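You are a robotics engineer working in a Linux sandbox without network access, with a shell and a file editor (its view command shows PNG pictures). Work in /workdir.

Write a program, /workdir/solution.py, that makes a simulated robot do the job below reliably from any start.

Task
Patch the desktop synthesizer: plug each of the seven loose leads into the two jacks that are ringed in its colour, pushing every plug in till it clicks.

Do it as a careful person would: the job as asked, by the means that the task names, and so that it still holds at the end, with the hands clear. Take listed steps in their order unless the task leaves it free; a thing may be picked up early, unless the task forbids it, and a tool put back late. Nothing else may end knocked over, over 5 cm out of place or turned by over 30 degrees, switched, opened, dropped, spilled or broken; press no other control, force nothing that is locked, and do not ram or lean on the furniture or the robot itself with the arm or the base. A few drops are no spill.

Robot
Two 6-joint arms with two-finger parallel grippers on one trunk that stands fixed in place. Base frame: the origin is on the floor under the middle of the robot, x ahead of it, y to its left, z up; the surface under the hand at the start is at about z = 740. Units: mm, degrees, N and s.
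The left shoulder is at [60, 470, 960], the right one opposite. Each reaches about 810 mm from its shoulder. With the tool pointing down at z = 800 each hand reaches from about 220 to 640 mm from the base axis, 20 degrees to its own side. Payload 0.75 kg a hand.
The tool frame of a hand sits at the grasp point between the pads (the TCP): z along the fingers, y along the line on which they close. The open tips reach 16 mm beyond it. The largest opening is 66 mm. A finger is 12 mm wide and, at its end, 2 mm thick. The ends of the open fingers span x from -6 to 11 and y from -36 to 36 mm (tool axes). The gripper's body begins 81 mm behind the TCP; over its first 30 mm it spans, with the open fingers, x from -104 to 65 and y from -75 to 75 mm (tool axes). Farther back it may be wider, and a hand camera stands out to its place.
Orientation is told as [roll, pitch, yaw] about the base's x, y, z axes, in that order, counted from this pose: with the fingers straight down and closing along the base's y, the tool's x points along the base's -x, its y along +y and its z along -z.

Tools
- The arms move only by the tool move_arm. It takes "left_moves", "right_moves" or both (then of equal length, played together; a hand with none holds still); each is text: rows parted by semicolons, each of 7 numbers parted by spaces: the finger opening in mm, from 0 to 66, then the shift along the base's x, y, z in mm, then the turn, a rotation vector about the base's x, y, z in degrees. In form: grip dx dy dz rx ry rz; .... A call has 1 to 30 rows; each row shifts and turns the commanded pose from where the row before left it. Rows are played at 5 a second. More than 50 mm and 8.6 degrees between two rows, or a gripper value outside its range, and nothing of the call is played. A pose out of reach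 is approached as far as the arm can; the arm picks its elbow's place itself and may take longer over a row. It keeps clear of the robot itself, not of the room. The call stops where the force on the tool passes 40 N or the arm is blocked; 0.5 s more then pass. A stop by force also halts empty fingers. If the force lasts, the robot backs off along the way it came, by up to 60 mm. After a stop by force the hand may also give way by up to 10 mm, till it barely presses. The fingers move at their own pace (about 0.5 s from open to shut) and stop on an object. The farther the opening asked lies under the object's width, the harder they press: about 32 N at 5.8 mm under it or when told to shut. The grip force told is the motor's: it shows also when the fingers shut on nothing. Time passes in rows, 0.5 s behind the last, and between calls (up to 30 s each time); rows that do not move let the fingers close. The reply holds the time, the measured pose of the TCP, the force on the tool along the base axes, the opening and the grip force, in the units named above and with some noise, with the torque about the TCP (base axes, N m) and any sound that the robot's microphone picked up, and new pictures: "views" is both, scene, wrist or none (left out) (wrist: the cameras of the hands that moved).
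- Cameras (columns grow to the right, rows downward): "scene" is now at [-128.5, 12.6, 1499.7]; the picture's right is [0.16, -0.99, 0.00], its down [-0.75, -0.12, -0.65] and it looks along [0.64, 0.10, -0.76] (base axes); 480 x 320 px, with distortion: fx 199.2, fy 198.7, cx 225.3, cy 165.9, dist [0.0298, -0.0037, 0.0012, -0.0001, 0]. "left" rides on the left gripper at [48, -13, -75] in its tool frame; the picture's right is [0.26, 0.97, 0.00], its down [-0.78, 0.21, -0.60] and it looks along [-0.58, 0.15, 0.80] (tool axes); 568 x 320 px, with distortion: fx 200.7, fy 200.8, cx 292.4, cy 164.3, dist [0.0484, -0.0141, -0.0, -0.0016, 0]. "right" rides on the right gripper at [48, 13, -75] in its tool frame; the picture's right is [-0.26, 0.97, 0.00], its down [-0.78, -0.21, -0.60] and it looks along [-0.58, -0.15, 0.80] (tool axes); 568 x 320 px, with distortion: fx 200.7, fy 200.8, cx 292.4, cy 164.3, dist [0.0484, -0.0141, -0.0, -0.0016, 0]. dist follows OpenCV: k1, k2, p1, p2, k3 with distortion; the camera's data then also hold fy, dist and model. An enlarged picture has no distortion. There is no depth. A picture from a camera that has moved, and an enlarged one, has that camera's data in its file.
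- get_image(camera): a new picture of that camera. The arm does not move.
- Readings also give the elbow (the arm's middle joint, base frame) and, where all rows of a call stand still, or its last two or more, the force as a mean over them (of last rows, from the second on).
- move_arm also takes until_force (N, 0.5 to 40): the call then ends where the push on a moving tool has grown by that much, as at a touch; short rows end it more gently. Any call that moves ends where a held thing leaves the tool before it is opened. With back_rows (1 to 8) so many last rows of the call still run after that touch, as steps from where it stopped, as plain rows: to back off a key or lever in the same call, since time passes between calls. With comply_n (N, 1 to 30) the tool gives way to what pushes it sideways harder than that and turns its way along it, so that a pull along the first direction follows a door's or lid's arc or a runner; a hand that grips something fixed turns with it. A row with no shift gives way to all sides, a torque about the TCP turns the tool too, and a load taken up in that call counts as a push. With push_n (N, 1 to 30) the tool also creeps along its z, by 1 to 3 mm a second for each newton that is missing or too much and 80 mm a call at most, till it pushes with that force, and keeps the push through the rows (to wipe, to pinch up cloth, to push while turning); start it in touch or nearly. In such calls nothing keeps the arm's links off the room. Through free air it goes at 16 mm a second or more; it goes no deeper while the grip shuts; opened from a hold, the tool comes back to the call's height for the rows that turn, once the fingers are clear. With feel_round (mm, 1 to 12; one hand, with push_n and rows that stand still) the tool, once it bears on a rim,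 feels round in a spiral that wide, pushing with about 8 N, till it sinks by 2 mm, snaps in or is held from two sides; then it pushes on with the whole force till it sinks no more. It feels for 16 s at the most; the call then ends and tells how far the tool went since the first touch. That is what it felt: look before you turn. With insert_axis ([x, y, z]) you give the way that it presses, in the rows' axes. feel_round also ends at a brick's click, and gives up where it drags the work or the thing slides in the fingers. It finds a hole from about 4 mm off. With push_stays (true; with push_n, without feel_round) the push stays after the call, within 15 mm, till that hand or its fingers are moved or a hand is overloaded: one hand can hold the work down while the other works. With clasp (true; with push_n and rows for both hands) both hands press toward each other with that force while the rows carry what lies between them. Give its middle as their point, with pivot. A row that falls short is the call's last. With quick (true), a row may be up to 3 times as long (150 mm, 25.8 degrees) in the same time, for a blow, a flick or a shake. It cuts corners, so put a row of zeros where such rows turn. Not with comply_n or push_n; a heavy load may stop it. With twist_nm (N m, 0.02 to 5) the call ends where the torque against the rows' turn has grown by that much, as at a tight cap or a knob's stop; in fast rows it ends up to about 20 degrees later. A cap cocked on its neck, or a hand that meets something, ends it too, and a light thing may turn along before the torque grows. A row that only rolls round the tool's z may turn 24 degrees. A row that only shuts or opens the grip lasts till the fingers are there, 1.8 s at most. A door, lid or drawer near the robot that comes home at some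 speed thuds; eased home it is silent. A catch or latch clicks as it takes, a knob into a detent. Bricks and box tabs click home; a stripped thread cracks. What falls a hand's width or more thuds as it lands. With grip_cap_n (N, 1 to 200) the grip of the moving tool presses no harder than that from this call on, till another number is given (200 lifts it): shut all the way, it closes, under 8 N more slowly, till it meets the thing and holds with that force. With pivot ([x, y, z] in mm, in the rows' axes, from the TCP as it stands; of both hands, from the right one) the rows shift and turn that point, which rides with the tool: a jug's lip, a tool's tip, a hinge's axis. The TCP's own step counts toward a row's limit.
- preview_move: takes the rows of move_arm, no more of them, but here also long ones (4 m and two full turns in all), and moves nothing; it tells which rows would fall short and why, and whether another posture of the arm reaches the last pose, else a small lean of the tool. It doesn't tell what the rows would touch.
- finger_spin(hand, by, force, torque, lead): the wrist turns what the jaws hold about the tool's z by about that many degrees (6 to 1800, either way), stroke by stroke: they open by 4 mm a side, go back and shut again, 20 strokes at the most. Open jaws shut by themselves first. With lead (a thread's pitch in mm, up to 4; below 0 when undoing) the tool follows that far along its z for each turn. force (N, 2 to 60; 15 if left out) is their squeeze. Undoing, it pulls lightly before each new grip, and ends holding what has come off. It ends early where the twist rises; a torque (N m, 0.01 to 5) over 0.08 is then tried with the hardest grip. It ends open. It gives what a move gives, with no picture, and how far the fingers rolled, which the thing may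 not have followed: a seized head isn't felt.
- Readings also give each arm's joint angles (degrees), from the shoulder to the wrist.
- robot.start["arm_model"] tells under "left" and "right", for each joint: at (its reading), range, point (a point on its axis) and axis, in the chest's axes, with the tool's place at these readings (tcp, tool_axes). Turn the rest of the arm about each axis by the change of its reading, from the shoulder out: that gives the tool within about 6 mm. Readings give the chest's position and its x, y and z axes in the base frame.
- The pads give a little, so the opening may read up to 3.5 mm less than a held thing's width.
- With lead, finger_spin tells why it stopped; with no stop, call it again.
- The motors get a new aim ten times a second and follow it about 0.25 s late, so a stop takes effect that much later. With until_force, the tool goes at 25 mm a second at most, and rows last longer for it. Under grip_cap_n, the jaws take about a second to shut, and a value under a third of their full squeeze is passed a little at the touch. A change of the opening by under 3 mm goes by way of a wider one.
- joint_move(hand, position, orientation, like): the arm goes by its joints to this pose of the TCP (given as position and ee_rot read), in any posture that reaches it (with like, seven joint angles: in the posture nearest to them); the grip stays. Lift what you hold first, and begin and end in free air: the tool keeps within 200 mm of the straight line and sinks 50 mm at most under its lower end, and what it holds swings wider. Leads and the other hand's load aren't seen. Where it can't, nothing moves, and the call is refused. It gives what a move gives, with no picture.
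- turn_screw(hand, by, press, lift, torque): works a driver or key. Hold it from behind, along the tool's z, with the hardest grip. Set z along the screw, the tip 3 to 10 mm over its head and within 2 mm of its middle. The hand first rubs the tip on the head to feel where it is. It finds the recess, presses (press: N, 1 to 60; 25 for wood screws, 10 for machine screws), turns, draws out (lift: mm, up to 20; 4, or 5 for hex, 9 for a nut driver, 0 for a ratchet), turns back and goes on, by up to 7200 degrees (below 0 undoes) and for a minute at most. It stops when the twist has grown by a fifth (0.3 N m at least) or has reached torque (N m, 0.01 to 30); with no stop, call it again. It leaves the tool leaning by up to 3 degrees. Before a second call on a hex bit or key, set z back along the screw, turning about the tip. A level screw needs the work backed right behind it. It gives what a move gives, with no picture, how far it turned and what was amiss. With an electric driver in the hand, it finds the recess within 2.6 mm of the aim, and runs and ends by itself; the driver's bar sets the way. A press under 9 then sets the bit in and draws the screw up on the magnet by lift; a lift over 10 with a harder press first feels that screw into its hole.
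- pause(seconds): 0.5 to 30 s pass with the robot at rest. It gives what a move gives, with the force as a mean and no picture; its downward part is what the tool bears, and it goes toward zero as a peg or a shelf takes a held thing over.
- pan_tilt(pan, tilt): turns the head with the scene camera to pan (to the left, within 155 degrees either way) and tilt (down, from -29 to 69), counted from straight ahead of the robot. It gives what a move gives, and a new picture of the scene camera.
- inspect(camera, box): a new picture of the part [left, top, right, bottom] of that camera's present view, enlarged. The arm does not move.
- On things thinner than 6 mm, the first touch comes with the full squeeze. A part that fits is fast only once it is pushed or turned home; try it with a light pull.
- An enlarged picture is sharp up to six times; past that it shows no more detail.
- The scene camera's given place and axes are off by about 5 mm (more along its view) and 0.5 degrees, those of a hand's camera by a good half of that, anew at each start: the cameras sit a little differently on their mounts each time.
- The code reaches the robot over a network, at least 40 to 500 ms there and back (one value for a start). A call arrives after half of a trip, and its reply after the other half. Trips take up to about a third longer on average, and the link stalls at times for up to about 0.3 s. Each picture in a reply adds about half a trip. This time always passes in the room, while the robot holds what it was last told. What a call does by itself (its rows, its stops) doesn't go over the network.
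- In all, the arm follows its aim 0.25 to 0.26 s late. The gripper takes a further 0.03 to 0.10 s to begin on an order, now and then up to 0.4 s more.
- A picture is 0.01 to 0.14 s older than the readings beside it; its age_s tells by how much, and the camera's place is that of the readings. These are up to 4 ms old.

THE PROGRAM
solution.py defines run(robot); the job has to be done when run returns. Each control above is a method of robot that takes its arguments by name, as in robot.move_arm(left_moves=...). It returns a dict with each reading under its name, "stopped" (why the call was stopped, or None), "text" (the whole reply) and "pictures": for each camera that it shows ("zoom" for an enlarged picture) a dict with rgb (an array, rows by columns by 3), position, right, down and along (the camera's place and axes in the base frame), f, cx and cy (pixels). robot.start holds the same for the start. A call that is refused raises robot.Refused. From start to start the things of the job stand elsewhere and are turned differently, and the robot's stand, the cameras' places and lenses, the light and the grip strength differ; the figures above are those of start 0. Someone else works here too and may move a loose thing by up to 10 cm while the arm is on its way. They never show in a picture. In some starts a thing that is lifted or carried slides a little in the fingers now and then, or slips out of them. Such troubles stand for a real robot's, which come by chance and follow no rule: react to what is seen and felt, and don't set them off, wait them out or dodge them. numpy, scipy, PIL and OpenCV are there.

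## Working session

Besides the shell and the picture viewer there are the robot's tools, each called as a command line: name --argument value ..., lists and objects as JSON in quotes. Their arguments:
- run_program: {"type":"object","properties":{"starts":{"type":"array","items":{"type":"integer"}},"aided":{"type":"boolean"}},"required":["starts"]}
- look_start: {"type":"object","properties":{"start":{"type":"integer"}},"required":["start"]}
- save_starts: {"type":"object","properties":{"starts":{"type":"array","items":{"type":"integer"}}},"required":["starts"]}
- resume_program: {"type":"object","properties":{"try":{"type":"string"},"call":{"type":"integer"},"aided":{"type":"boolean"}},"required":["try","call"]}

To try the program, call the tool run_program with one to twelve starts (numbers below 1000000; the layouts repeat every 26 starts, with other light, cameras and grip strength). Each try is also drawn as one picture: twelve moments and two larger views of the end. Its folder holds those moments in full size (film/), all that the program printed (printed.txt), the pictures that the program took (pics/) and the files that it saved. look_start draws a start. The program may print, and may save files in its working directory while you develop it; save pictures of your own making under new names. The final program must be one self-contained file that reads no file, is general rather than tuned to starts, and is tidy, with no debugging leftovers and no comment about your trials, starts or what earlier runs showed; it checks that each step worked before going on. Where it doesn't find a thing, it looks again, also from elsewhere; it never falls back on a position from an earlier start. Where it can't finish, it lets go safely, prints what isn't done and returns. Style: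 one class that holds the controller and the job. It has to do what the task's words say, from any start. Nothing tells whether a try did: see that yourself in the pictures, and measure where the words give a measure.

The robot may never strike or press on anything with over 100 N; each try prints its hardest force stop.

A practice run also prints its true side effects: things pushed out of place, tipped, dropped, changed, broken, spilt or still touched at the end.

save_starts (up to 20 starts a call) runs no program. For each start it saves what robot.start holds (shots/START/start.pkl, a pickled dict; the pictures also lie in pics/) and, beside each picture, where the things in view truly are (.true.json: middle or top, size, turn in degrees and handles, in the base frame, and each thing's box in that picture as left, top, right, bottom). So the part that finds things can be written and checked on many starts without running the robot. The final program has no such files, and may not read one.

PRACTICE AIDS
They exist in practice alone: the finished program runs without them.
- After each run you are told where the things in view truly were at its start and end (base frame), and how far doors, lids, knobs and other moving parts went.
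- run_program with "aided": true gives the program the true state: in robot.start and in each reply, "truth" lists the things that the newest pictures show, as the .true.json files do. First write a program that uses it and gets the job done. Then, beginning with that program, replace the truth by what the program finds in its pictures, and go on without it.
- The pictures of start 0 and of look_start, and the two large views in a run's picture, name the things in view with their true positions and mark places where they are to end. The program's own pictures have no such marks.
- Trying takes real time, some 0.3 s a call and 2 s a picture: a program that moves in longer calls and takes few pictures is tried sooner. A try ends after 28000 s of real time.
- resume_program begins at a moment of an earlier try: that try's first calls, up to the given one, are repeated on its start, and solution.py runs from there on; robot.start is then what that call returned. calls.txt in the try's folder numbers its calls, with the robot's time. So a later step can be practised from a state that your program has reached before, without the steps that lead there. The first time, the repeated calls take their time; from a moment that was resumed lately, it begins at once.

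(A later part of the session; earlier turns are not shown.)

```bash
cd /workdir && sed -n 440,900p src/d_job.py
```

```text
        beside = plug.middle + patch(range(-20, 16, 3), (-15, -12, 12, 15)) @ turn(2, plug.yaw).T
        return (self.grasp_costs(hand, plug, GRASPS, self.obstacles(self.seated, plug.middle[0] + self.leeway(plug)))
                + 8 * self.clutter(beside, 1, own=True).mean() + excess(np.degrees(np.arccos(-sight[..., 2])), 25, 20))

    def jack_costs(self, hand, held, jack):
        """Costs of seating a plug in this jack, for each azimuth of the fingers on the panel."""
        p, R = tool_pose(held, self.jack(jack) + UP * FRONT, self.panel[0] @ standing(AZIMUTHS))
        q = inverse(hand, p, R)
        lever = np.cross(R[:, :, 2], UP)[:, None] @ (turn(2, q[:, 0]) @ turn(1, q[:, 1] + q[:, 2]))[:, :, 2:]
        sight = (p + R @ self.eye[hand][1] - self.jack(jack))[:, None, :2] * np.linspace(0.25, 0.8, 12)[:, None]
        others = self.seated - {jack}
        hidden = sum(ramp(norm(sight - (self.jack(other) - self.jack(jack))[:2]).min(1), 15, 6) for other in others)
        return self.costs(hand, p, R, 14., self.obstacles(others, 1000.)) + 2 * lever.ravel() ** 2 + 0.5 * hidden

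    def clutter(self, points, blur, own=False):
        """The share of the table round these points that is not bare; the lead at hand counts only if so asked."""
        return 1 - self.ground_at(points, 0 if own else 1, blur)

    def ground_at(self, points, layer, blur):
        image = cv2.GaussianBlur(self.ground[..., layer], (0, 0), blur / 2, borderType=cv2.BORDER_CONSTANT)
        return sample(image, np.atleast_2d(points[..., :2] - WORKSPACE[0])[..., ::-1] / 2).reshape(points.shape[:-1])

    def leeway(self, plug):
        """How far beyond a plug there is room for the hand: where a cable that runs away from the robot vanishes, a thing
        stands on it."""
        steps = np.arange(24, 90, 4)
        behind = plug.middle - patch(steps, range(-20, 21, 2)) @ turn(2, plug.yaw).T
        hidden = self.ground_at(behind, 2, 1).reshape(len(steps), -1).max(1) < 0.5
        return steps[hidden.argmax()] - 24 if hidden.any() and heading(plug.yaw)[0] < -0.5 else 65

    def places(self):
        """Bare places before and beside the synthesizer where a plug can be set down, and their costs."""
        u, v, turns = np.array(list(itertools.product(range(20, -180, -15), range(-325, 326, 25), TURNS))).T
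        middles = self.panel[1] + np.c_[u, v, np.full(len(u), PLUG_RADIUS - PANEL_HEIGHT)] @ self.panel[0].T
        yaws = turns + bearing(self.panel[0][:, 0])
        footprint = middles[:, None] + patch(np.arange(-24, 25, 6), np.arange(-15, 16, 5)) @ np.swapaxes(turn(2, yaws), 1, 2)
        costs = 3 * ramp(self.clutter(footprint, 2).mean(1), 0.02, 0.25) + 4 * self.clutter(middles, 22)
        return Plug(middles[costs < 4], yaws[costs < 4]), costs[costs < 4]

    def tether_costs(self, plug, places, mate, length):
        """Costs of moving a plug to these places while the other end of its cable stays where it is."""
        away = (places.middle - mate)[:, :2]
        return (excess(norm(away), length, 20) + excess(130, norm(away), 50) + (wrap(bearing(away) - places.yaw) / 80) ** 2
                + (norm(places.middle - plug.middle) / 200) ** 2 + (wrap(places.yaw - plug.yaw) / 150) ** 2)

    def trail_costs(self, plug, jack):
        """Costs of a plug lying here while its mate goes into the jack. From afar it is dragged nearer, and if it points
        toward the jack it swings round: the table should be bare where it ends. It also creeps toward the synthesizer, where
        the fingers need room."""
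        away = (plug.middle - self.jack(jack)) * [1, 1, 0]
        drag, swing = np.maximum(norm(away) - SLACK, 0), ramp((away * heading(plug.yaw)).sum(-1), 120, -20)
        dragged, upset = plug.middle - drag[..., None] * unit(away), np.maximum(ramp(drag, 0, 40), swing)
        rest = dragged - 45 * swing[..., None] * AHEAD
        return (swing ** 2 + (drag / 110) ** 2 + 4 * ramp(box_distance(dragged, *self.panel, *CASE), 62, 36) ** 2
                + upset * (10 * self.clutter(rest, 22) + 4 * self.clutter((rest + plug.middle) / 2, 22)))

    def hang_costs(self, hand, start, places, jack):
        """Costs of lifting a whole lead from a start and laying it out behind these places."""
        track = places.middle - np.array([HANG_SPAN + 10, LAID_SPAN, 210, 140, 70])[:, None, None] * heading(places.yaw)
        return (0.6 + [4, 8, 2, 2, 2] @ self.clutter(track, 20) + self.trail_costs(Plug(track[1], places.yaw + 180), jack)
                + excess(self.edge + 70, track[1, :, 0], 22)
                + (norm(track[0] - start) / 700) ** 2 + excess(norm((track[0] - SHOULDER[hand])[:, :2]), 560, 120))

    def detour(self, hand, plug, picking, places, hang, seating, passing):
        """The best plan that sets a plug down at one of these places on its way; seating and passing are the costs from there
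        on if the hand shifts its grip and plugs it in, and if it lets go."""
        best = picking.reshape(*picking.shape[:2], -1).argmin(2)[..., None, None]
        grasps = np.take_along_axis(GRASPS.reshape(*picking.shape[:2], -1, 4), best, 2)
        before, after = inverse(hand, *grasp_pose(plug, grasps)), inverse(hand, *grasp_pose(places, GRASPS[..., 0, :]))
        laying = self.grasp_costs(hand, places, GRASPS[..., 0, :], self.obstacles(self.seated))
        jumps = abs(np.diff(after, axis=1, prepend=after[:, :1])).max(-1) > 120
        shifting = np.maximum.accumulate(np.where(jumps | (GRASPS[..., 0, 1] == 0), np.inf, laying), 1) + seating
        travel = (abs(after - before)[..., 3:].max(-1) / 180) ** 2
        moving = np.where(hang, 0.3, 1) * travel + picking.min((2, 3))[..., None]
        costs = moving + np.minimum(shifting, laying + passing)
        k, *grasp = index = least(costs)
        WHY[costs[index]] = f"pick {picking.min((2, 3))[grasp[0], grasp[1]]:.1f} travel {travel[index]:.1f} lay {laying[index]:.1f} turn {laying[(k, slice(0, grasp[0] + 1), *grasp[1:])].max():.1f} {WHY['base'](k)}"  #D
        return (costs[index], grasps[grasp[0], grasp[1], 0], shifting[index] < (laying + passing)[index],
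                Plug(places.middle[k], places.yaw[k]), GRASPS[(*grasp, 0)], hang.ravel()[k])

    def plans(self, name, plugs):
        """Ways to go on with a lead: straight to a jack, or by way of a place before the synthesizer."""
        jacks = self.open_jacks(name)
        places, bareness = self.places()
        ready = {hand: self.grasp_costs(hand, places, GRASPS[0, 0, :, 0], self.obstacles(())).min(1) for hand in HANDS}
        able = {hand: strain(inverse(hand, *grasp_pose(places, GRASPS[1::3, :, 0, 0]))).min((1, 2)) for hand in HANDS}
        picking = {(hand, k): self.pick_costs(hand, plug) for hand in HANDS for k, plug in enumerate(plugs)}
        for jack in jacks:
            seating = {hand: np.array([self.jack_costs(hand, holding(tilt, 180.), jack).min() + (40 - tilt) / 30
                                       for tilt in GRASPS[:2, 0, 0, 0, 0]]) + 0.8 * (JACKS[jack, 0] < 0) for hand in HANDS}
            passing = 1.5 * (1 + self.passes) + np.min([ready[hand] + seating[hand][0] for hand in HANDS], 0)
            for (hand, k), costs in picking.items():
                plug, moving, trailing = plugs[k], np.full((2, len(bareness)), np.inf), np.inf
                if len(jacks) == 1:
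                    mate, = set(self.jacks_of(name)) - {jack}
                    moving[0], trailing = self.tether_costs(plug, places, self.jack(mate), 170), 0
                else:
                    moving[1] = self.hang_costs(hand, plug.middle, places, jack)
                if len(plugs) == 2:
                    mate = plugs[1 - k]
                    trailing = self.trail_costs(mate, jack)
                    if mate.middle[0] < self.panel[1][0] - 60:
                        moving[0] = self.tether_costs(plug, places, mate.middle, 250) + trailing
                direct = costs[:2, 0] + seating[hand][:, None, None] + trailing
                WHY[direct.min()] = f"pick {costs[:2, 0][least(direct)]:.1f} trail {trailing:.1f} seat {seating[hand]}"  #D
                yield Plan(direct.min(), hand, plug, GRASPS[:2, 0][least(direct)], jack)
                base = 0.5 + bareness + moving.min(0)
                rough = base + np.minimum(ready[hand] + seating[hand][0], able[hand] + passing) + costs.min()
                ranked = np.argsort(rough)[:np.sum(rough < rough.min(initial=np.inf) + 5)]
                chosen = np.array([k for yaw in set(places.yaw) for k in ranked[places.yaw[ranked] == yaw][:24:2]], int)
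                if len(chosen):
                    column = chosen[:, None, None, None]
                    WHY['base'] = lambda k: f"bare {bareness[chosen[k]]:.1f} move {moving.min(0)[chosen[k]]:.1f} pass {passing[chosen[k]]:.1f} seat {seating[hand][0]:.1f}"  #D
                    cost, grasp, keep, *way = self.detour(hand, plug, costs, Plug(places.middle[chosen], places.yaw[chosen]),
                                                          moving.argmin(0)[column], (base + seating[hand][0])[column],
                                                          (base + passing)[column])
                    yield Plan(cost, hand, plug, grasp, jack if keep else None, *way)

    def restarts(self, name):
        """Ways to draw a lead's one seated plug out again and lay the whole lead out anew. They grow cheaper with each
        mishap of the other plug, and dearer each time that one is taken."""
        grasp, (places, bareness) = GRASPS[0, 0, 0, 0], self.places()
        for hand, jack in itertools.product(HANDS, self.seated.intersection(self.jacks_of(name))):
            costs = (7 + 4 * self.unplugged - 3 * len(self.mishaps) + self.jack_costs(hand, holding(*grasp[:2]), jack).min()
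                     + bareness + self.grasp_costs(hand, places, grasp, self.obstacles(self.seated))
                     + self.hang_costs(hand, self.jack(jack), places, jack))
            for k in np.argsort(costs)[:1]:
                yield Plan(costs[k], hand, None, grasp, None, Plug(places.middle[k], places.yaw[k]), grasp, True)

    # The job.

    def pick(self, hand, name, plug, grasp):
        """Takes a lying plug. The fingers come down shut, so that no cable gets between them, and open for each look."""
        self.busy, seen, wide = hand, plug, 0.45 * abs(grasp[3])
        plug = Plug(plug.middle + self.offset[hand], plug.yaw)
        self.come_over(hand, *self.backed(hand, plug, grasp, 110))
        for distance, gap, reach, speed in ((65, 44., 36., 45.), (24, 26 + wide, 6., 15.)):
            self.line(hand, *self.backed(hand, plug, grasp, distance), gap=1., speed=speed, tolerance=15.)
            self.grip(hand, gap)
            plug, grasp = self.spot_plug(hand, name, plug, grasp, reach)
        say('   offset', plug.middle - seen.middle)  #D
        self.offset[hand] += np.clip(plug.middle - seen.middle - self.offset[hand], -15, 15) / 2
        self.seize(hand, plug, grasp, 19 + wide)

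    def backed(self, hand, plug, grasp, distance):
        """The pose of a grasp, drawn back along the line on which the hand's camera sees the plug."""
        p, R = grasp_pose(plug, grasp)
        return p - distance * R @ unit(grip_point(R) - self.eye[hand][1] - self.mount(hand)), R

    def seize(self, hand, plug, grasp, gap):
        """Brings the open fingers down on the table round the plug and shuts them."""
        self.line(hand, *self.backed(hand, plug, grasp, -1.5), gap=gap, speed=9., touch=True, tolerance=14.)
        p, R = self.neutral(hand)
        if self.command(hand, [(p - UP, R)] * 3, 0., touch=True)['stopped']:
            self.grip(hand, 0.)
        say('   gap', self.state[hand + '_finger_gap'])  #D
        self.held, self.facets = holding(*grasp[:2]), None
        self.taken = Plug(plug.middle, plug.yaw + grasp[3]), np.r_[grasp[:3], 0]
        self.check_hold(hand)

    def gauge_hold(self, hand, name):
        """Measures how a plug that has just been taken sits; where it does not show well, again a little higher up."""
        for _ in range(2):
            p, R = self.poses[hand]
            around = p + (self.held[1] + patch((-20, 38), (-10, 10)) @ self.held[0].T) @ R.T
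            self.spot_held(hand, name, self.placed(hand, self.zoom(hand, around)))
            if self.facets is not None:
                break
            self.line(hand, p + 25 * UP, speed=20.)

    def check_hold(self, hand):
        if not 7.5 < self.state[hand + '_finger_gap'] < 13:
            self.held = None
            raise Trouble('the fingers do not hold the plug')

    def lay_out(self, hand, name, spot, place, wrist):
        """Lifts the whole lead, steers the held plug's mate over a spot behind the place, lets it down there and draws the
        cable out toward the place."""
        start, now = self.station(hand)
        self.carry(hand, [(outward(hand, start + 30 * UP, 270), now), dangling(hand, outward(hand, start, 380), HANG_HEIGHT, now)],
                   speed=20., ease=4.)
        self.carry(hand, [dangling(hand, spot, height, wrist) for height in (HANG_HEIGHT, TABLE + 365)],
                   speed=28., ease=5.5, tolerance=35.)
        start, now = self.station(hand)
        arc = -50 * (self.poses[hand][1] @ self.held[0][:, 0]) * [1, 1, 0]
        aside = self.spot_mate(name, start - self.offset[hand] + arc - LAID_SPAN * UP) + self.offset[hand] - start
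        over = np.r_[spot[:2] - np.clip(aside[:2], [-70, -90], [15, 90]), start[2]]
        start, end = np.r_[over[:2], TABLE + 290], place.middle + 30 * UP
        self.carry(hand, [(over, now), (start, now)], speed=12., ease=3., tolerance=35.)
        self.carry(hand, [(start + (end - start) * [s, s, 1 - (1 - s) ** 0.7], now + (wrist - now) * ramp(s, 0.1, 0.8))
                          for s in np.linspace(0.1, 1, 10)], speed=22.)
        say('   LAID', place.middle - self.offset[hand] - LAID_SPAN * heading(place.yaw), wrap(place.yaw + 180))  #D

    def move_over(self, hand, place, wrist):
        """Takes the held plug to just above a place on the table."""
        start, now = self.station(hand)
        self.carry(hand, [(start + 60 * UP, now), (np.r_[place.middle[:2], start[2] + 60], wrist), (place.middle + 30 * UP, wrist)],
                   speed=30.)

    def set_down(self, hand, name, place, grasp, hang=False):
        """Sets the held plug on the table. With hang, the whole lead is laid out anew behind it, and again farther in
        for as long as it reaches the table's edge."""
        p, R = grasp_pose(place, grasp)
        wrist, spot = inverse(hand, p + UP * 30, R)[3:], place.middle - HANG_SPAN * heading(place.yaw)
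        for inward in (0, 25, 50):
            if hang:
                self.lay_out(hand, name, spot + inward * AHEAD, place, wrist)
            else:
                self.move_over(hand, place, wrist)
            for height in (4, -1, -6, -11):
                self.line(hand, p + height * UP, R, speed=12., touch=True, tolerance=18.)
                if self.poses[hand][0][2] > p[2] + height + 2:
                    break
            if not (hang and self.overhangs(name, np.array([spot, place.middle]))):
                break

    def shift_grip(self, hand, name, place, grasp):
        """Tilts the fingers into the grasp for plugging in; the plug lies on the table and stays caged between them."""
        p, R = self.poses[hand]
        plug = Plug(np.r_[(p + R @ self.held[1])[:2], (p + R @ grip_point(R))[2]], place.yaw)
        self.grip(hand, 16.)
        self.held, grasps = None, np.linspace(grasp, np.r_[GRASPS[0, 0, 0, 0, 0], grasp[1:]], 16)
        path = inverse(hand, *grasp_pose(Plug(plug.middle + 3 * UP, plug.yaw), grasps))
        self.follow(hand, np.vstack([self.joints(hand), path]), speed=15., tolerance=18.)
        plug, grasp = self.spot_plug(hand, name, plug, grasps[-1], 8.)
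        self.line(hand, *self.backed(hand, plug, grasp, 6), speed=15., tolerance=18.)
        self.seize(hand, plug, grasp, 16.)

    def tip(self, hand):
        """Where the held plug's tip is."""
        p, R = self.poses[hand]
        return p + R @ (self.held[1] + TIP * self.held[0][:, 0])

    def face_jack(self, hand, jack):
        """Takes the jack to be where the head's camera has seen it; gives the best azimuth for the fingers over it."""
        self.socket = self.panel[0], self.panel[1] + self.offset[hand]
        self.hole = self.jack(jack, self.socket)
        costs = self.jack_costs(hand, self.held, jack)
        if not costs.min() < HOPELESS:
            raise Trouble('the jack is out of reach with this hold')
        return AZIMUTHS[costs.argmin()]

    def sight_jack(self, hand, jack, spread):
        """Renews the hand's own idea of the jack: its hole's place and its axes. Gives the picture."""
        self.socket, picture = self.spot_panel(hand, jack, self.socket, spread)
        offset = (self.jack(jack, self.socket) - self.tip(hand)) @ self.socket[0]
        self.hole = self.tip(hand) + self.panel[0] @ offset
        self.socket = self.socket[0], self.hole - self.socket[0] @ JACKS[jack]
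        say('   tip', -offset, 'slant', np.degrees(np.arccos(-self.poses[hand][1] @ self.held[0][:, 0] @ self.socket[0][:, 2])))  #D
        return picture

    def depth(self, hand):
        return self.hole[2] - self.tip(hand)[2]

    def push(self, hand, trim):
        """Pushes the held plug down harder and harder for as long as its pin is in the hole, and home once it has clicked.
        Tells whether it has."""
        (p, R), tip = self.poses[hand], self.tip(hand)

        def bear(force, angle):
            rock, sunk = rotmat(R[:, 1] * angle), tip[2] - self.tip(hand)[2]
            pivot = np.r_[tip[:2], self.hole[2] + sunk]
            reply = self.press(hand, pivot + rock @ (p - pivot) - (sunk + 2.5) * UP, rock @ R, -force * UP, trim)
            say('   push', force, angle, (self.tip(hand) - self.hole) @ self.panel[0], self.state[hand + '_ft_force'])  #D
            return 'snap' in str(reply.get('heard'))

        for force, angle in PUSHES:
            if bear(force, angle):
                with contextlib.suppress(Trouble):
                    bear(min(force + 6, PUSHES[-1][0]), 0)
                self.command(hand, [self.neutral(hand)], touch=True)
                return True
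            if force > 10 and self.depth(hand) < 3.5:
                break
        return False

    def plug_in(self, hand, name, jack):
        """Stands the held plug over the jack, glides its tip into the hole and pushes it in till it clicks."""
        def hover(offset):
            return tool_pose(self.held, self.hole + offset - TIP * axes[:, 0], axes)

        self.gauge_hold(hand, name)
        azimuth = self.face_jack(hand, jack)
        axes = self.panel[0] @ standing(azimuth)
        radial = bearing(self.hole - SHOULDER[hand])
        oblique = wrap(bearing(-axes[:, 2]) - radial)
        glide = UP - 0.9 * heading(radial + np.copysign(np.clip(abs(oblique), 25, 65), oblique))
        (start, now), goal = self.station(hand), self.hole + (42 + TIP) * UP + 65 * axes[:, 2]
        wrist = inverse(hand, *hover(36 * glide))[3:]
        self.carry(hand, [(start + 30 * UP, now), (start + (goal - start) * [0.15, 0.15, 1], now + 0.1 * (wrist - now)), (goal, wrist)],
                   speed=35., tolerance=18.)
        self.sight_jack(hand, jack, (12., 3.))
        axes, across, aside = self.socket[0] @ standing(azimuth), unit(np.cross(UP, glide)), np.zeros(3)
        misses, drifts, jams = [], [0.], 0
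        say('   azimuth', azimuth, 'oblique', oblique, 'glide', glide)  #D
        self.line(hand, *hover(36 * glide), speed=20., tolerance=14.)
        while len(misses) < 6 and jams < 2:
            self.line(hand, *hover(14 * glide), speed=20., tolerance=14.)
            self.line(hand, *hover(9 * glide), tolerance=10.)
            self.check_hold(hand)
            self.spot_held(hand, name, self.sight_jack(hand, jack, (3., 1.)))
            if norm(self.tip(hand) - self.hole) > 28:
                raise Trouble('the plug does not get over its jack')
            for height in (5, 2, -1.5):
                trim = self.trim(hand)
                self.line(hand, *hover(aside + (height + 0.8) * glide - 0.8 * UP), trim=trim)
            if self.push(hand, trim):
                self.seated.add(jack)
                self.grip(hand, 17.)  #D
                note('seat', picture=self.placed(hand, self.zoom(hand, np.vstack([self.hole + circle(30, 8), self.hole + 30 * UP]))), hand=hand, jack=jack, name=name, panel=self.socket, palette=self.colours(hand), rings=self.rings, pose=self.poses[hand], held=self.held, facets=self.facets)  #D
                return
            picture = self.sight_jack(hand, jack, (2.5, 1.))
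            depth = self.depth(hand)
            if depth < 6:  # the tip rests beside the hole, which tells how far along the line of sight it truly is
                sight = unit(self.tip(hand) - picture['position'])
                slide = np.clip(depth / (sight @ self.socket[0][:, 2]), -3, 3) * sight
                drifts.append((self.tip(hand) - self.hole - aside) @ across)
                self.held = self.held[0], self.held[1] + slide @ self.poses[hand][1]
                misses = [miss + slide for miss in misses] + [self.tip(hand) - self.hole]
                aside = likeliest_hole(misses) - np.clip(np.mean(drifts), -2, 2) * across
                say('   MISS slide', slide @ sight, 'at', misses[-1], 'next', aside)  #D
            else:
                jams += 1
                say('   JAM', depth)  #D
            p, R = self.poses[hand]
            self.line(hand, p + UP * (depth + 10), R, speed=8.)
        raise Trouble('the plug has not clicked in')

    def unplug(self, hand, jack):
        """Takes the plug that sits in a jack and draws it out."""
        def around(distance):
            p, R = tool_pose(self.held, self.hole + FRONT * UP, self.socket[0] @ standing(azimuth))
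            return p + distance * unit(UP - R[:, 2]), R

        self.busy, self.held, self.facets = hand, holding(*GRASPS[0, 0, 0, 0, :2]), None
        azimuth = self.face_jack(hand, jack)
        self.come_over(hand, *around(110))
        for distance, spread in ((75, (12., 3.)), (35, (3., 1.))):
            self.line(hand, *around(distance), gap=18., speed=25., tolerance=14.)
            self.sight_jack(hand, jack, spread)
        self.line(hand, *around(0), speed=12., tolerance=10.)
        self.grip(hand, 0.)
        self.check_hold(hand)
        p, R = self.poses[hand]
        for force in (12, 17, 22, 27, 32):
            self.press(hand, np.r_[p[:2], self.poses[hand][0][2] + 2], R, force * UP, 0.)
            say('   pull', force, self.poses[hand][0] - p, self.state[hand + '_ft_force'])  #D
            if self.depth(hand) < 4:
                self.seated.remove(jack)
                return self.line(hand, p + 60 * UP, R, speed=20.)
        self.held = None
        raise Trouble('the plug does not come out')

    def advance(self, name):
        """Does the next step for a lead: plugs in one end, or lays the lead where that can be done."""
        plugs = self.find_lead(name, doubt=len(self.mishaps) == 2)
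        if name in FORCE and not self.unplugged and len(self.open_jacks(name)) == 1: plugs = []  #D
        plan = min([*self.plans(name, plugs), *self.restarts(name)], key=lambda plan: plan.cost, default=Plan(np.inf))
        show(plan)  #D
        if not plan.cost < HOPELESS:
            raise Trouble('no hand can take its plug' if plugs else 'no loose plug is to be seen')
        hand = plan.hand
        place = plan.place and Plug(plan.place.middle + self.offset[hand], plan.place.yaw)
        if plan.plug:
            self.pick(hand, name, plan.plug, plan.grasp)
        else:
            self.mishaps, self.unplugged, self.taken = [], self.unplugged + 1, (place, plan.laying, True)
            self.unplug(hand, *self.seated.intersection(self.jacks_of(name)))
            self.move_over(hand, place, self.joints(hand)[3:])
        if place:
            self.set_down(hand, name, place, plan.laying, plan.hang)
            if plan.jack is not None:
                self.shift_grip(hand, name, place, plan.laying)
                self.taken += (plan.hang,)
        if plan.jack is not None:
            self.plug_in(hand, name, plan.jack)
        self.passes = self.passes + 1 if plan.jack is None else 0
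        self.withdraw()

    def recover(self, name):
        """After a trouble: notes where it happened, lays a held plug and its cable as they lay before, and withdraws."""
        hand = self.busy
        if hand:
            self.mishaps.append(self.poses[hand])
            self.aim[hand] = self.neutral(hand)
            with contextlib.suppress(Trouble):
                if self.held:
                    self.check_hold(hand)
                    self.set_down(hand, name, *self.taken)
            for _ in range(3):
                with contextlib.suppress(Trouble):
                    return self.withdraw()

    def order(self):
        """The leads in the order of work: what lies before the synthesizer, then those whose jacks others would hem in, then
        each side from the synthesizer outward, which clears the table for the next; last those of the front row alone."""
        pictures = self.survey(*WORKSPACE)
        found = {name: self.loose_plugs(pictures, WORKSPACE, name) for name in LEADS}
        self.first_seen = {name: np.mean([plug.middle for plug in plugs], 0) for name, plugs in found.items() if plugs}

        def rank(name):
            jacks = JACKS[self.jacks_of(name)]
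            neighbours = (norm(jacks[:, None] - JACKS[list(self.rings)]) < 45).sum(1).max() - 1
            aside = (self.first_seen.get(name, self.panel[1]) - self.panel[1])[1]
            return jacks[:, 0].max() < 0, abs(aside) > 160, neighbours < 3, aside < 0, abs(aside)

        return sorted(found, key=rank)

    def connect(self, name):
        """Works on a lead till both its plugs are in, or it has had too many setbacks."""
        self.mishaps, self.unplugged, self.passes, setbacks = [], 0, 0, 0
        for _ in range(12):
            if not self.open_jacks(name) or setbacks >= 6:
                break
            keep(self, name)  #D
            try:
                self.advance(name)
            except (Trouble, self.robot.Refused) as trouble:
                print(f'{name} lead: {trouble}')
                setbacks += 1 if self.busy else 3
                self.recover(name)

    def prepare(self):
        """Parks the hands and looks for the synthesizer, with the head turned otherwise where it does not show well."""
        for hand in HANDS:
            self.park(hand)
        for pan, tilt in ((0, 52), (-8, 46), (8, 57)):
            self.scene = self.call('pan_tilt', pan=pan, tilt=tilt)['pictures']['scene']
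            if restore(self): return  #D
            if self.read_panel():
                return
        raise Trouble('its ringed jacks are not to be seen')

    def run(self):
        try:
            self.prepare()
        except (Trouble, self.robot.Refused) as trouble:
            print(f'The synthesizer is not patched: {trouble}')
            return
        names = self.order()
        names = self.names = self.__dict__.get('names') or names  #D
        names = names[:LIMIT]  #D
        for _ in range(2):
            for name in names:
                self.connect(name)
            keep(self, 'pass')  #D
            pictures = self.track_panel()
            draw_plan(pictures, *self.front_zone())  #D
            names = [name for name in names if self.open_jacks(name)]
            if not names:
                break
        keep(self, 'end')  #D
        print(f"Not fully plugged in: {', '.join(names)}" if names else 'All seven leads are plugged in.')


def run(robot):
    robot = Counted(robot)  #D
    Patcher(robot).run()
    finish()  #D
```

```bash
cd /workdir && cat src/c_see.py
```

```text
def unit(v):
    return v / np.maximum(norm(v), 1e-6)[..., None]


def hsv(rgb):
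    rgb = np.asarray(rgb, np.float32)
    out = cv2.cvtColor(rgb.reshape(-1, 1, 3), cv2.COLOR_RGB2HSV).reshape(rgb.shape)
    return out[..., 0], out[..., 1], out[..., 2]


def table_colour(rgb, guess):
    """The commonest colour near the guess."""
    flat = rgb.reshape(-1, 3)[::7].astype(float)
    for tolerance in (8, 5, 4):
        near = flat[(unit(flat) @ unit(guess) > np.cos(np.radians(tolerance))) & (norm(flat) > 0.4 * norm(guess))]
        if len(near) > len(flat) / 20:
            guess = np.median(near, 0)
    return guess


def hue_window(hue, own, others):
    """One at the own hue, falling to zero about halfway to the nearest other hue on either side."""
    gaps = (np.array(others) - own) % 360
    offset = wrap(hue - own)
    return ramp(np.where(offset > 0, offset / min(gaps.min(), 75), -offset / min(360 - gaps.max(), 75)), 0.62, 0.36)


def lead_map(rgb, palette, name):
    """Three channels for a view of the table: the lead's colour, the grey of a pin, and how pale things are."""
    cast = table_colour(rgb, palette['table']) / palette['table']
    hue, saturation, value = hsv(cv2.GaussianBlur(rgb.astype(np.float32), (0, 0), 0.7))
    known = {key: hsv(colour * cast) for key, colour in palette.items()}
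    hues = {key: h - BOUNCE_HUE * (key in ('orange', 'yellow')) for key, (h, _, _) in known.items() if key != 'white'}
    hues['yellow'] = min(hues['yellow'], hues['table'] + 10)
    grey = ramp(saturation / known['table'][1], 0.85, 0.6)
    light = value / known[name][2]
    if name == 'white':
        colour = ramp(saturation / known['table'][1], 0.75, 0.55) * ramp(light, 0.33, 0.47)
    else:
        least = 0.3 if name == 'orange' else 0.08
        colour = hue_window(hue, hues.pop(name), list(hues.values()))
        colour *= ramp(saturation / known[name][1], 0.35, 0.55) * ramp(light, least, 1.6 * least)
    return np.dstack([colour, grey, 1 - saturation / known['table'][1]]).astype(np.float32)


def patch(along, across):
    return np.array([[a, b, 0.] for a in along for b in across])


def plug_likeness(look, centres, yaws):
    """Scores lying plugs: a thick body with free sides, a cable at one end and a pin at the other."""
    def at(along, across, channel=0):
        return look(centres[:, None] + patch(along, across) @ np.swapaxes(turn(2, yaws), -1, -2))[..., channel]

    length = (-10, -5, 0, 5, 10)
    body = at(length, (-3.5, 0, 3.5)).mean(1) ** 2 * (1 - at(length, (-10, 10)).mean(1))
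    neck = at((-15, -18, -21), (0,)).mean(1) * (1 - at((-19, -22), (-7, 7)).mean(1))
    nose = (1 - at((19, 22), (-5, 5)).mean(1)) * (1 - 0.7 * at((31, 35), (-1.5, 1.5)).mean(1))
    pin = np.clip(1.5 * at((18, 20, 22), (0,), 1).mean(1) - at((19, 22), (-5, 5), 1).mean(1), 0, 1)
    cable = at((-25, -29, -33, -37), np.arange(-9, 9.1, 1.5)).reshape(len(centres), 4, -1)
    cable = np.minimum(1.5 * (cable.max(2) - cable.mean(2)), 1).mean(1)
    return body * nose * (0.4 + 0.6 * neck) * (0.4 + 0.6 * cable) * (0.5 + 0.5 * pin)


def find_plugs(maps, P):
    """Lying plugs in a 1 mm plan view of one colour: (score, middle of the body, heading of the pin), best first."""
    thick = cv2.GaussianBlur(maps[..., 0], (0, 0), 3)
    thick *= thick - cv2.GaussianBlur(maps[..., 0], (0, 0), 9) > 0.2
    seeds = P[::2, ::2][thick[::2, ::2] > 0.6]
    if not len(seeds):
        return []
    seeds = seeds[::len(seeds) // 900 + 1]
    centres, yaws = np.repeat(seeds, 36, 0), np.tile(np.arange(36) * 10., len(seeds))
    scores = plug_likeness(lambda Q: sample(maps, (Q - P[0, 0])[..., 1::-1]), centres, yaws)
    found = []
    while scores.max() > 0.3:
        near = norm(centres - centres[scores.argmax()]) < 17
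        weight = np.clip(scores - 0.85 * scores.max(), 0, None) * near * (abs(wrap(yaws - yaws[scores.argmax()])) < 45)
        found.append((scores.max(), weight @ centres / weight.sum(), bearing(weight @ heading(yaws))))
        scores[near] = 0
    return found


def climb(score, spread, counts):
    """The change with the best score, by random search under a Gaussian prior."""
    random, mean, covariance = np.random.default_rng(0), np.zeros(len(spread)), np.diag(spread ** 2)
    for count in counts:
        changes = random.multivariate_normal(mean, covariance, count)
        best = changes[np.argsort(0.5 * ((changes / spread) ** 2).sum(1) - score(changes))[:50]]
        mean, covariance = best.mean(0), np.cov(best.T) * 1.5 + np.diag((spread * 0.015) ** 2)
    return mean


def plug_rim(eye, middles, pins, swell, margin):
    """Points just inside and just outside the outline of plugs (rows) as seen from the eye."""
    along, radius, across, ahead = OUTLINE.T
    radius = radius + swell[:, None] * (radius > 5)
    centres = middles[:, None] + along[:, None] * pins[:, None]
    sight = unit(centres - eye)
    side = unit(np.cross(pins[:, None], sight))
    onward = np.cross(sight, side) * ahead[:, None]
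    bulge = abs((sight * pins[:, None]).sum(-1)) * np.sqrt(1 - across ** 2)
    rim = centres + radius[..., None] * (side * across[:, None] + onward * bulge[..., None])
    outward = np.where(ahead[:, None] == 0, side * across[:, None], onward)
    return rim - margin * outward, rim + margin * outward


def fit_plug(picture, colour, shown, axes, middle, spread):
    """Fits a plug's outline to a map of its colour, where that is not hidden.

    spread: along, across and up in mm, pitch and yaw in degrees. Gives its axes, its middle and the agreement.
    """
    def moved(changes):
        return axes @ turn(2, changes[..., 4]) @ turn(1, changes[..., 3]), middle + changes[..., :3] @ axes.T

    def agreement(changes):
        R, middles = moved(changes)
        inner, outer = (sample(image, project(picture, P))
                        for P in plug_rim(picture['position'], middles, R[..., 0], changes[:, 5], margin))
        weight = inner[..., 1] * outer[..., 1]
        return (weight * (inner[..., 0] - outer[..., 0])).sum(1), weight.sum(1)

    spread, found = np.r_[spread, 0.25], np.zeros(6)
    for margin, counts in ((1.8, (2000, 1000, 500, 500)), (0.7, (500,) * 7)):
        blur = 0.7 * margin * picture['f'] / norm(middle - picture['position'])
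        image = np.dstack([cv2.GaussianBlur(colour, (0, 0), blur), shown])
        narrow = np.minimum(spread, [1.5, 1.5, 4, 8, 4, 1]) if margin < 1 else spread
        found = found + climb(lambda changes: 3 * agreement(found + changes)[0], narrow, counts)
    (total,), (weight,) = agreement(found[None])
    return *moved(found), total / max(weight, 10) / 0.85


def plug_edges(eye):
    """The edges of a plug that show from an eye, in its own axes: points, directions, and body (0), pin (1) or tip (2)."""
    sides = np.roll(HEXAGON, -1, 0) - HEXAGON
    facing = unit(HEXAGON + sides / 2) @ eye > PLUG_RADIUS
    rows = []
    for k, (corner, side) in enumerate(zip(HEXAGON, sides)):
        if facing[k] or facing[k - 1]:
            rows += [(*corner + along * AHEAD, *AHEAD, 0) for along in np.arange(-10, 11.5, 1.5)]
        if facing[k] != (eye[0] > FRONT):
            rows += [(*corner + share * side + FRONT * AHEAD, *side / 6, 0) for share in np.linspace(0.12, 0.88, 7)]
    across = unit(np.cross(AHEAD, eye))
    end = TIP * AHEAD + TIP_RADIUS * unit(eye * [0, 1, 1]) * np.sign(TIP - eye[0])
    rows += [(*along * AHEAD + radius * across, *AHEAD, 1) for along in range(18, 24) for radius in (-PIN_RADIUS, PIN_RADIUS)]
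    rows += [(*end + aside * across, *across, 2) for aside in np.linspace(-0.3, 0.3, 7)]
    rows = np.array(rows)
    return rows[:, :3], rows[:, 3:6], rows[:, 6].astype(int)


def seek_edges(picture, images, axes, middle, reach):
    """A plug's edges that show within reach of where they are expected: points, kinds, normals and pixels."""
    points, directions, kinds = plug_edges((picture['position'] - middle) @ axes)
    uv, onward, core = (project(picture, middle + P @ axes.T)
                        for P in (points, points + 0.1 * directions, points * AHEAD - (directions[:, :1] == 0) * AHEAD))
    along = unit(onward - uv)
    normals = along[:, ::-1] * [1, -1]
    normals *= np.sign(((uv - core) * normals).sum(1))[:, None]
    steps = np.linspace(-1, 1, 41) * np.where(kinds == 2, 2.5, reach)[:, None] * picture['f'] / norm(middle - picture['position'])
    profiles = np.mean([sample(images, (uv + k * along)[:, None] + steps[..., None] * normals[:, None]) for k in (-1, 0, 1)], 0)
    slopes = np.gradient(profiles[..., :4], axis=1) / np.diff(steps)[:, :1, None]
    strength = cv2.GaussianBlur(np.where(kinds[:, None] > 0, -100 * slopes[..., 3], norm(slopes[..., :3])), (9, 1), 1.5)
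    peaks, heights = strength.argmax(1), strength.max(1)
    weights = np.clip(strength - 0.6 * heights[:, None], 1e-9, None) * (abs(np.arange(41) - peaks[:, None]) < 10)
    seen = uv + normals * ((weights * steps).sum(1) / weights.sum(1))[:, None]
    good = (heights > 2.5) & (abs(peaks - 20) < 17) & (profiles[..., 4].min(1) > 0.9)
    return points[good], kinds[good], normals[good], seen[good]


def gauge_plug(picture, pale, shown, axes, middle, spread):
    """The exact pose of a near plug from its edges: how many of them agree, its axes and its middle."""
    def moved(x):
        return axes @ turn(2, x[4]) @ turn(1, x[3]) @ turn(0, x[5]), middle + axes @ x[:3]

    def residuals(x):
        R, centre = moved(x)
        off = ((project(picture, centre + points @ R.T) - seen) * normals).sum(1)
        return np.r_[off / np.array([0.12, 0.2, 0.12])[kinds] * norm(middle - picture['position']) / picture['f'], x / spread]

    images, found = np.dstack([cv2.GaussianBlur(picture['rgb'].astype(np.float32), (0, 0), 0.6), pale, shown]), np.zeros(6)
    limit = 2.5 * np.maximum(spread, 1)
    for reach in (1.4, 1., 0.7):
        points, kinds, normals, seen = seek_edges(picture, images, *moved(found), reach)
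        fit = least_squares(residuals, found, bounds=(-limit, limit), loss='cauchy', f_scale=1.5 + 6 * (reach > 1), max_nfev=12)
        found = fit.x
    return np.exp(-fit.fun[:-6] ** 2 / 2).sum(), *moved(found)


def match_plug(picture, pale, shown, axes, middle, pitch):
    """The best gauging of a plug whose roll is unknown and whose pitch is known only to so many degrees."""
    return max((gauge_plug(picture, pale, shown, axes @ turn(1, tilt) @ turn(0, roll), middle, (3, 2, 4, pitch, 3, 20))
                for roll in range(-20, 40, 10) for tilt in (0, pitch, 2 * pitch)), key=lambda fit: fit[0])


def finger_mask(picture, fingers):
    """One where a picture is not covered by these fingers (sets of corners)."""
    shown = np.ones(picture['rgb'].shape[:2], np.float32)
    for corners in fingers:
        hull = cv2.convexHull(np.round(project(picture, corners)).astype(np.int32))
        cv2.fillConvexPoly(shown, hull, 0)
        cv2.polylines(shown, [hull], True, 0, int(2 * picture['f'] / norm(corners[0] - picture['position'])) + 1)
    return shown


def find_grid(pictures):
    """The pose of the field of jacks, as bright discs on a dark panel."""
    step, pad = 2., 70
    P = plan_grid(WORKSPACE[0], WORKSPACE[1], step, TABLE + PANEL_HEIGHT)
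    radius = np.hypot(*np.mgrid[-9:10, -9:10]) * step
    inner, outer = radius < RING - 1, (radius > RING + 1) & (radius < RING + 5)
    discs = cv2.filter2D(np.log(plan_view(pictures, P).max(2) + 20), -1, inner / inner.sum() - outer / outer.sum())
    rows, columns = discs.shape
    discs = np.pad(np.clip(discs, -1, 0.5), pad)
    best = (-np.inf, None)
    for yaw in np.arange(-45, 45.1, 1.5):
        offsets = np.round(JACKS @ turn(2, yaw).T / step).astype(int) + pad
        score = sum(discs[i:i + rows, j:j + columns] for i, j, _ in offsets)
        if score.max() > best[0]:
            best = (score.max(), (turn(2, yaw), P[np.unravel_index(score.argmax(), score.shape)]))
    return best[1]


def ring_maps(rgb, palette):
    """For a view of the panel: a map of each ring colour and of the dark ground."""
    hue, saturation, value = hsv(cv2.GaussianBlur(rgb.astype(np.float32), (0, 0), 0.7))
    known = {name: hsv(colour) for name, colour in palette.items() if name != 'table'}
    light = value / np.median([v for _, _, v in known.values()])
    maps = {'dark': ramp(light, 0.55, 0.4) * ramp(saturation, 0.55, 0.4)}
    for name, (h, s, _) in known.items():
        if name == 'white':
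            maps[name] = ramp(saturation, 0.42, 0.3) * ramp(light, 0.42, 0.6)
        else:
            others = [other[0] for key, other in known.items() if key not in (name, 'white')]
            maps[name] = hue_window(hue, h, others) * ramp(saturation / s, 0.45, 0.65) * ramp(light, 0.12, 0.22)
    return {name: m.astype(np.float32) for name, m in maps.items()}


def nudged(pose, change, pivot):
    """A pose after shifts and turns (six numbers each) about a pivot."""
    R = rotmat(change[..., 3:])
    return R @ pose[0], R @ (pose[1] - pivot) + pivot + change[..., :3]


def seek_rings(picture, maps, rings, pose, pivot, spread):
    """A rough pose of the panel by random search about a guess."""
    names = list(maps)
    stack = np.stack([np.pad(maps[name], 1, constant_values=0.6 if name == 'dark' else 0.3) for name in names])
    points = np.vstack([JACKS[jack] + circle(r, 8) for jack in rings for r in (RING - 3, RING + 2.3)])
    layers = np.repeat([names.index(key) for name in rings.values() for key in (name, 'dark')], 8)
    weights = np.tile(np.repeat([1, 0.3], 8), len(rings))

    def score(changes):
        R, t = nudged(pose, changes, pivot)
        uv = project(picture, points @ np.swapaxes(R, 1, 2) + t[:, None])
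        u, v = (np.clip(uv[..., k] + 1.5, 0, stack.shape[2 - k] - 1).astype(int) for k in (0, 1))
        return stack[layers, v, u] @ weights

    return nudged(pose, climb(score, spread, (2500, 2000) + (600,) * 7), pivot)


def ring_edges(picture, maps, rings, pose, reach):
    """Where the rings' outer edges show: their jacks, outward directions and pixels."""
    value, outward = picture['rgb'].max(2).astype(np.float32), circle(1, 48)
    radii, found = RING + np.linspace(-reach - 0.8, reach + 0.8, 41), []
    for jack, name in rings.items():
        uv = project(picture, (JACKS[jack] + outward[:, None] * radii[:, None]) @ pose[0].T + pose[1])
        inside, dark = sample(maps[name], uv), sample(maps['dark'], uv)
        fall = cv2.GaussianBlur(-np.diff(sample(value, uv)), (7, 1), 1.5)
        for k in np.flatnonzero(in_view(picture, uv).all(1)):
            m = fall[k, 4:-4].argmax() + 4
            if min(inside[k, :m].max(), dark[k, m + 1:].max()) > 0.7 and fall[k, m] > 0:
                weight = np.clip(fall[k, m - 4:m + 5] - 0.4 * fall[k, m], 0, None)
                at = m + 0.5 + weight @ np.arange(-4, 5) / weight.sum()
                found.append([*JACKS[jack], *outward[k], *(np.interp(at, np.arange(41), side) for side in uv[k].T)])
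    return np.split(np.array(found).reshape(-1, 8), [3, 6], 1)


def fit_rings(picture, maps, rings, pose, pivot, spread):
    """The exact pose of the panel from its rings' edges, and how many edge points agree with it."""
    limit = np.r_[4 * spread, 2]
    for reach in (2.5, 1.2):
        centres, outward, seen = ring_edges(picture, maps, rings, pose, reach)
        if len(seen) < 25:
            return pose, 0
        ahead, behind = (project(picture, (centres + RING * outward + side * np.cross(UP, outward)) @ pose[0].T + pose[1])
                         for side in (0.1, -0.1))
        normals = unit(ahead - behind)[:, ::-1] * [1, -1]

        def residuals(x):
            R, t = nudged(pose, x[:6], pivot)
            off = project(picture, (centres + (RING + x[6]) * outward) @ R.T + t) - seen
            return np.r_[(off * normals).sum(1), 0.5 * x[:6] / spread, 2 * x[6]]

        fit = least_squares(residuals, np.zeros(7), bounds=(-limit, limit), loss='cauchy', f_scale=0.7, max_nfev=20)
        pose = nudged(pose, fit.x[:6], pivot)
    return pose, int((abs(fit.fun[:-7]) < 1).sum())


def locate_panel(picture, palette, rings, pose, pivot, spread):
    """The panel's pose and its count of edge points, from the better of a narrow and a wide search about a guess."""
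    maps = ring_maps(picture['rgb'], palette)
    return max((fit_rings(picture, maps, rings, seek_rings(picture, maps, rings, pose, pivot, width * spread), pivot, spread)
                for width in (1, 2)), key=lambda fit: fit[1])


def hole_shows(pictures, centre):
    """Whether a jack shows empty: a black hole in a grey nut."""
    hole = np.percentile(plan_view(pictures, plan_grid(centre - 1.5, centre + 1.6, 0.5, centre[2])).max(2), 15)
    _, saturation, value = hsv(np.median(plan_view(pictures, centre + circle(3.4, 16)[None]), (0, 1)))
    return hole < 0.3 * value and saturation < 0.4


def gap_share(picture, centre, normal, colour):
    """How much of a jack's grey nut shows under the near side of the plug in it; under a white plug, how much shadow."""
    side = unit(np.cross(normal, picture['position'] - centre))
    P = plan_grid((-8, -4), (5, 4.1), 0.25, 0.)
    _, saturation, value = hsv(plan_view([picture], centre + P @ np.array([np.cross(side, normal), side, normal])))
    own = hsv(colour)[1]
    gap = saturation < 0.55 * own if own > 0.3 else value < 0.8 * np.median(value[:20], 0)
    return gap[(norm(P) < 4.8) & (P[..., 0] > 1)].mean()


def sight_finger(picture, corners):
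    """The direction in which a dark fingertip's upper corner truly shows, or None if it does not stand out."""
    half = int(0.07 * picture['f'])
    outline = project(picture, corners)
    corner = np.round(outline[2])
    drawn = np.zeros((2 * half + 1,) * 2, np.uint8)
    cv2.fillConvexPoly(drawn, cv2.convexHull(np.round((outline - corner + half) * 16).astype(np.int32)), 255, cv2.LINE_AA, 4)
    window = cv2.getRectSubPix(picture['rgb'].max(2).astype(np.float32), (4 * half + 1,) * 2, tuple(corner))
    low, high = np.percentile(window, (8, 70))
    dark = ramp((window - low) / max(high - low, 1), 0.7, 0.3).astype(np.float32)
    likeness = cv2.matchTemplate(dark, drawn.astype(np.float32), cv2.TM_CCOEFF_NORMED)
    if likeness.max() < 0.97:
        return None
    weight = np.clip(likeness - likeness.max() + 0.02, 0, None)
    u, v = outline[2] + (np.indices(weight.shape)[::-1] * weight).sum((1, 2)) / weight.sum() - half
    return camera_axes(picture) @ unit(np.array([u - picture['cx'], v - picture['cy'], picture['f']]))
```

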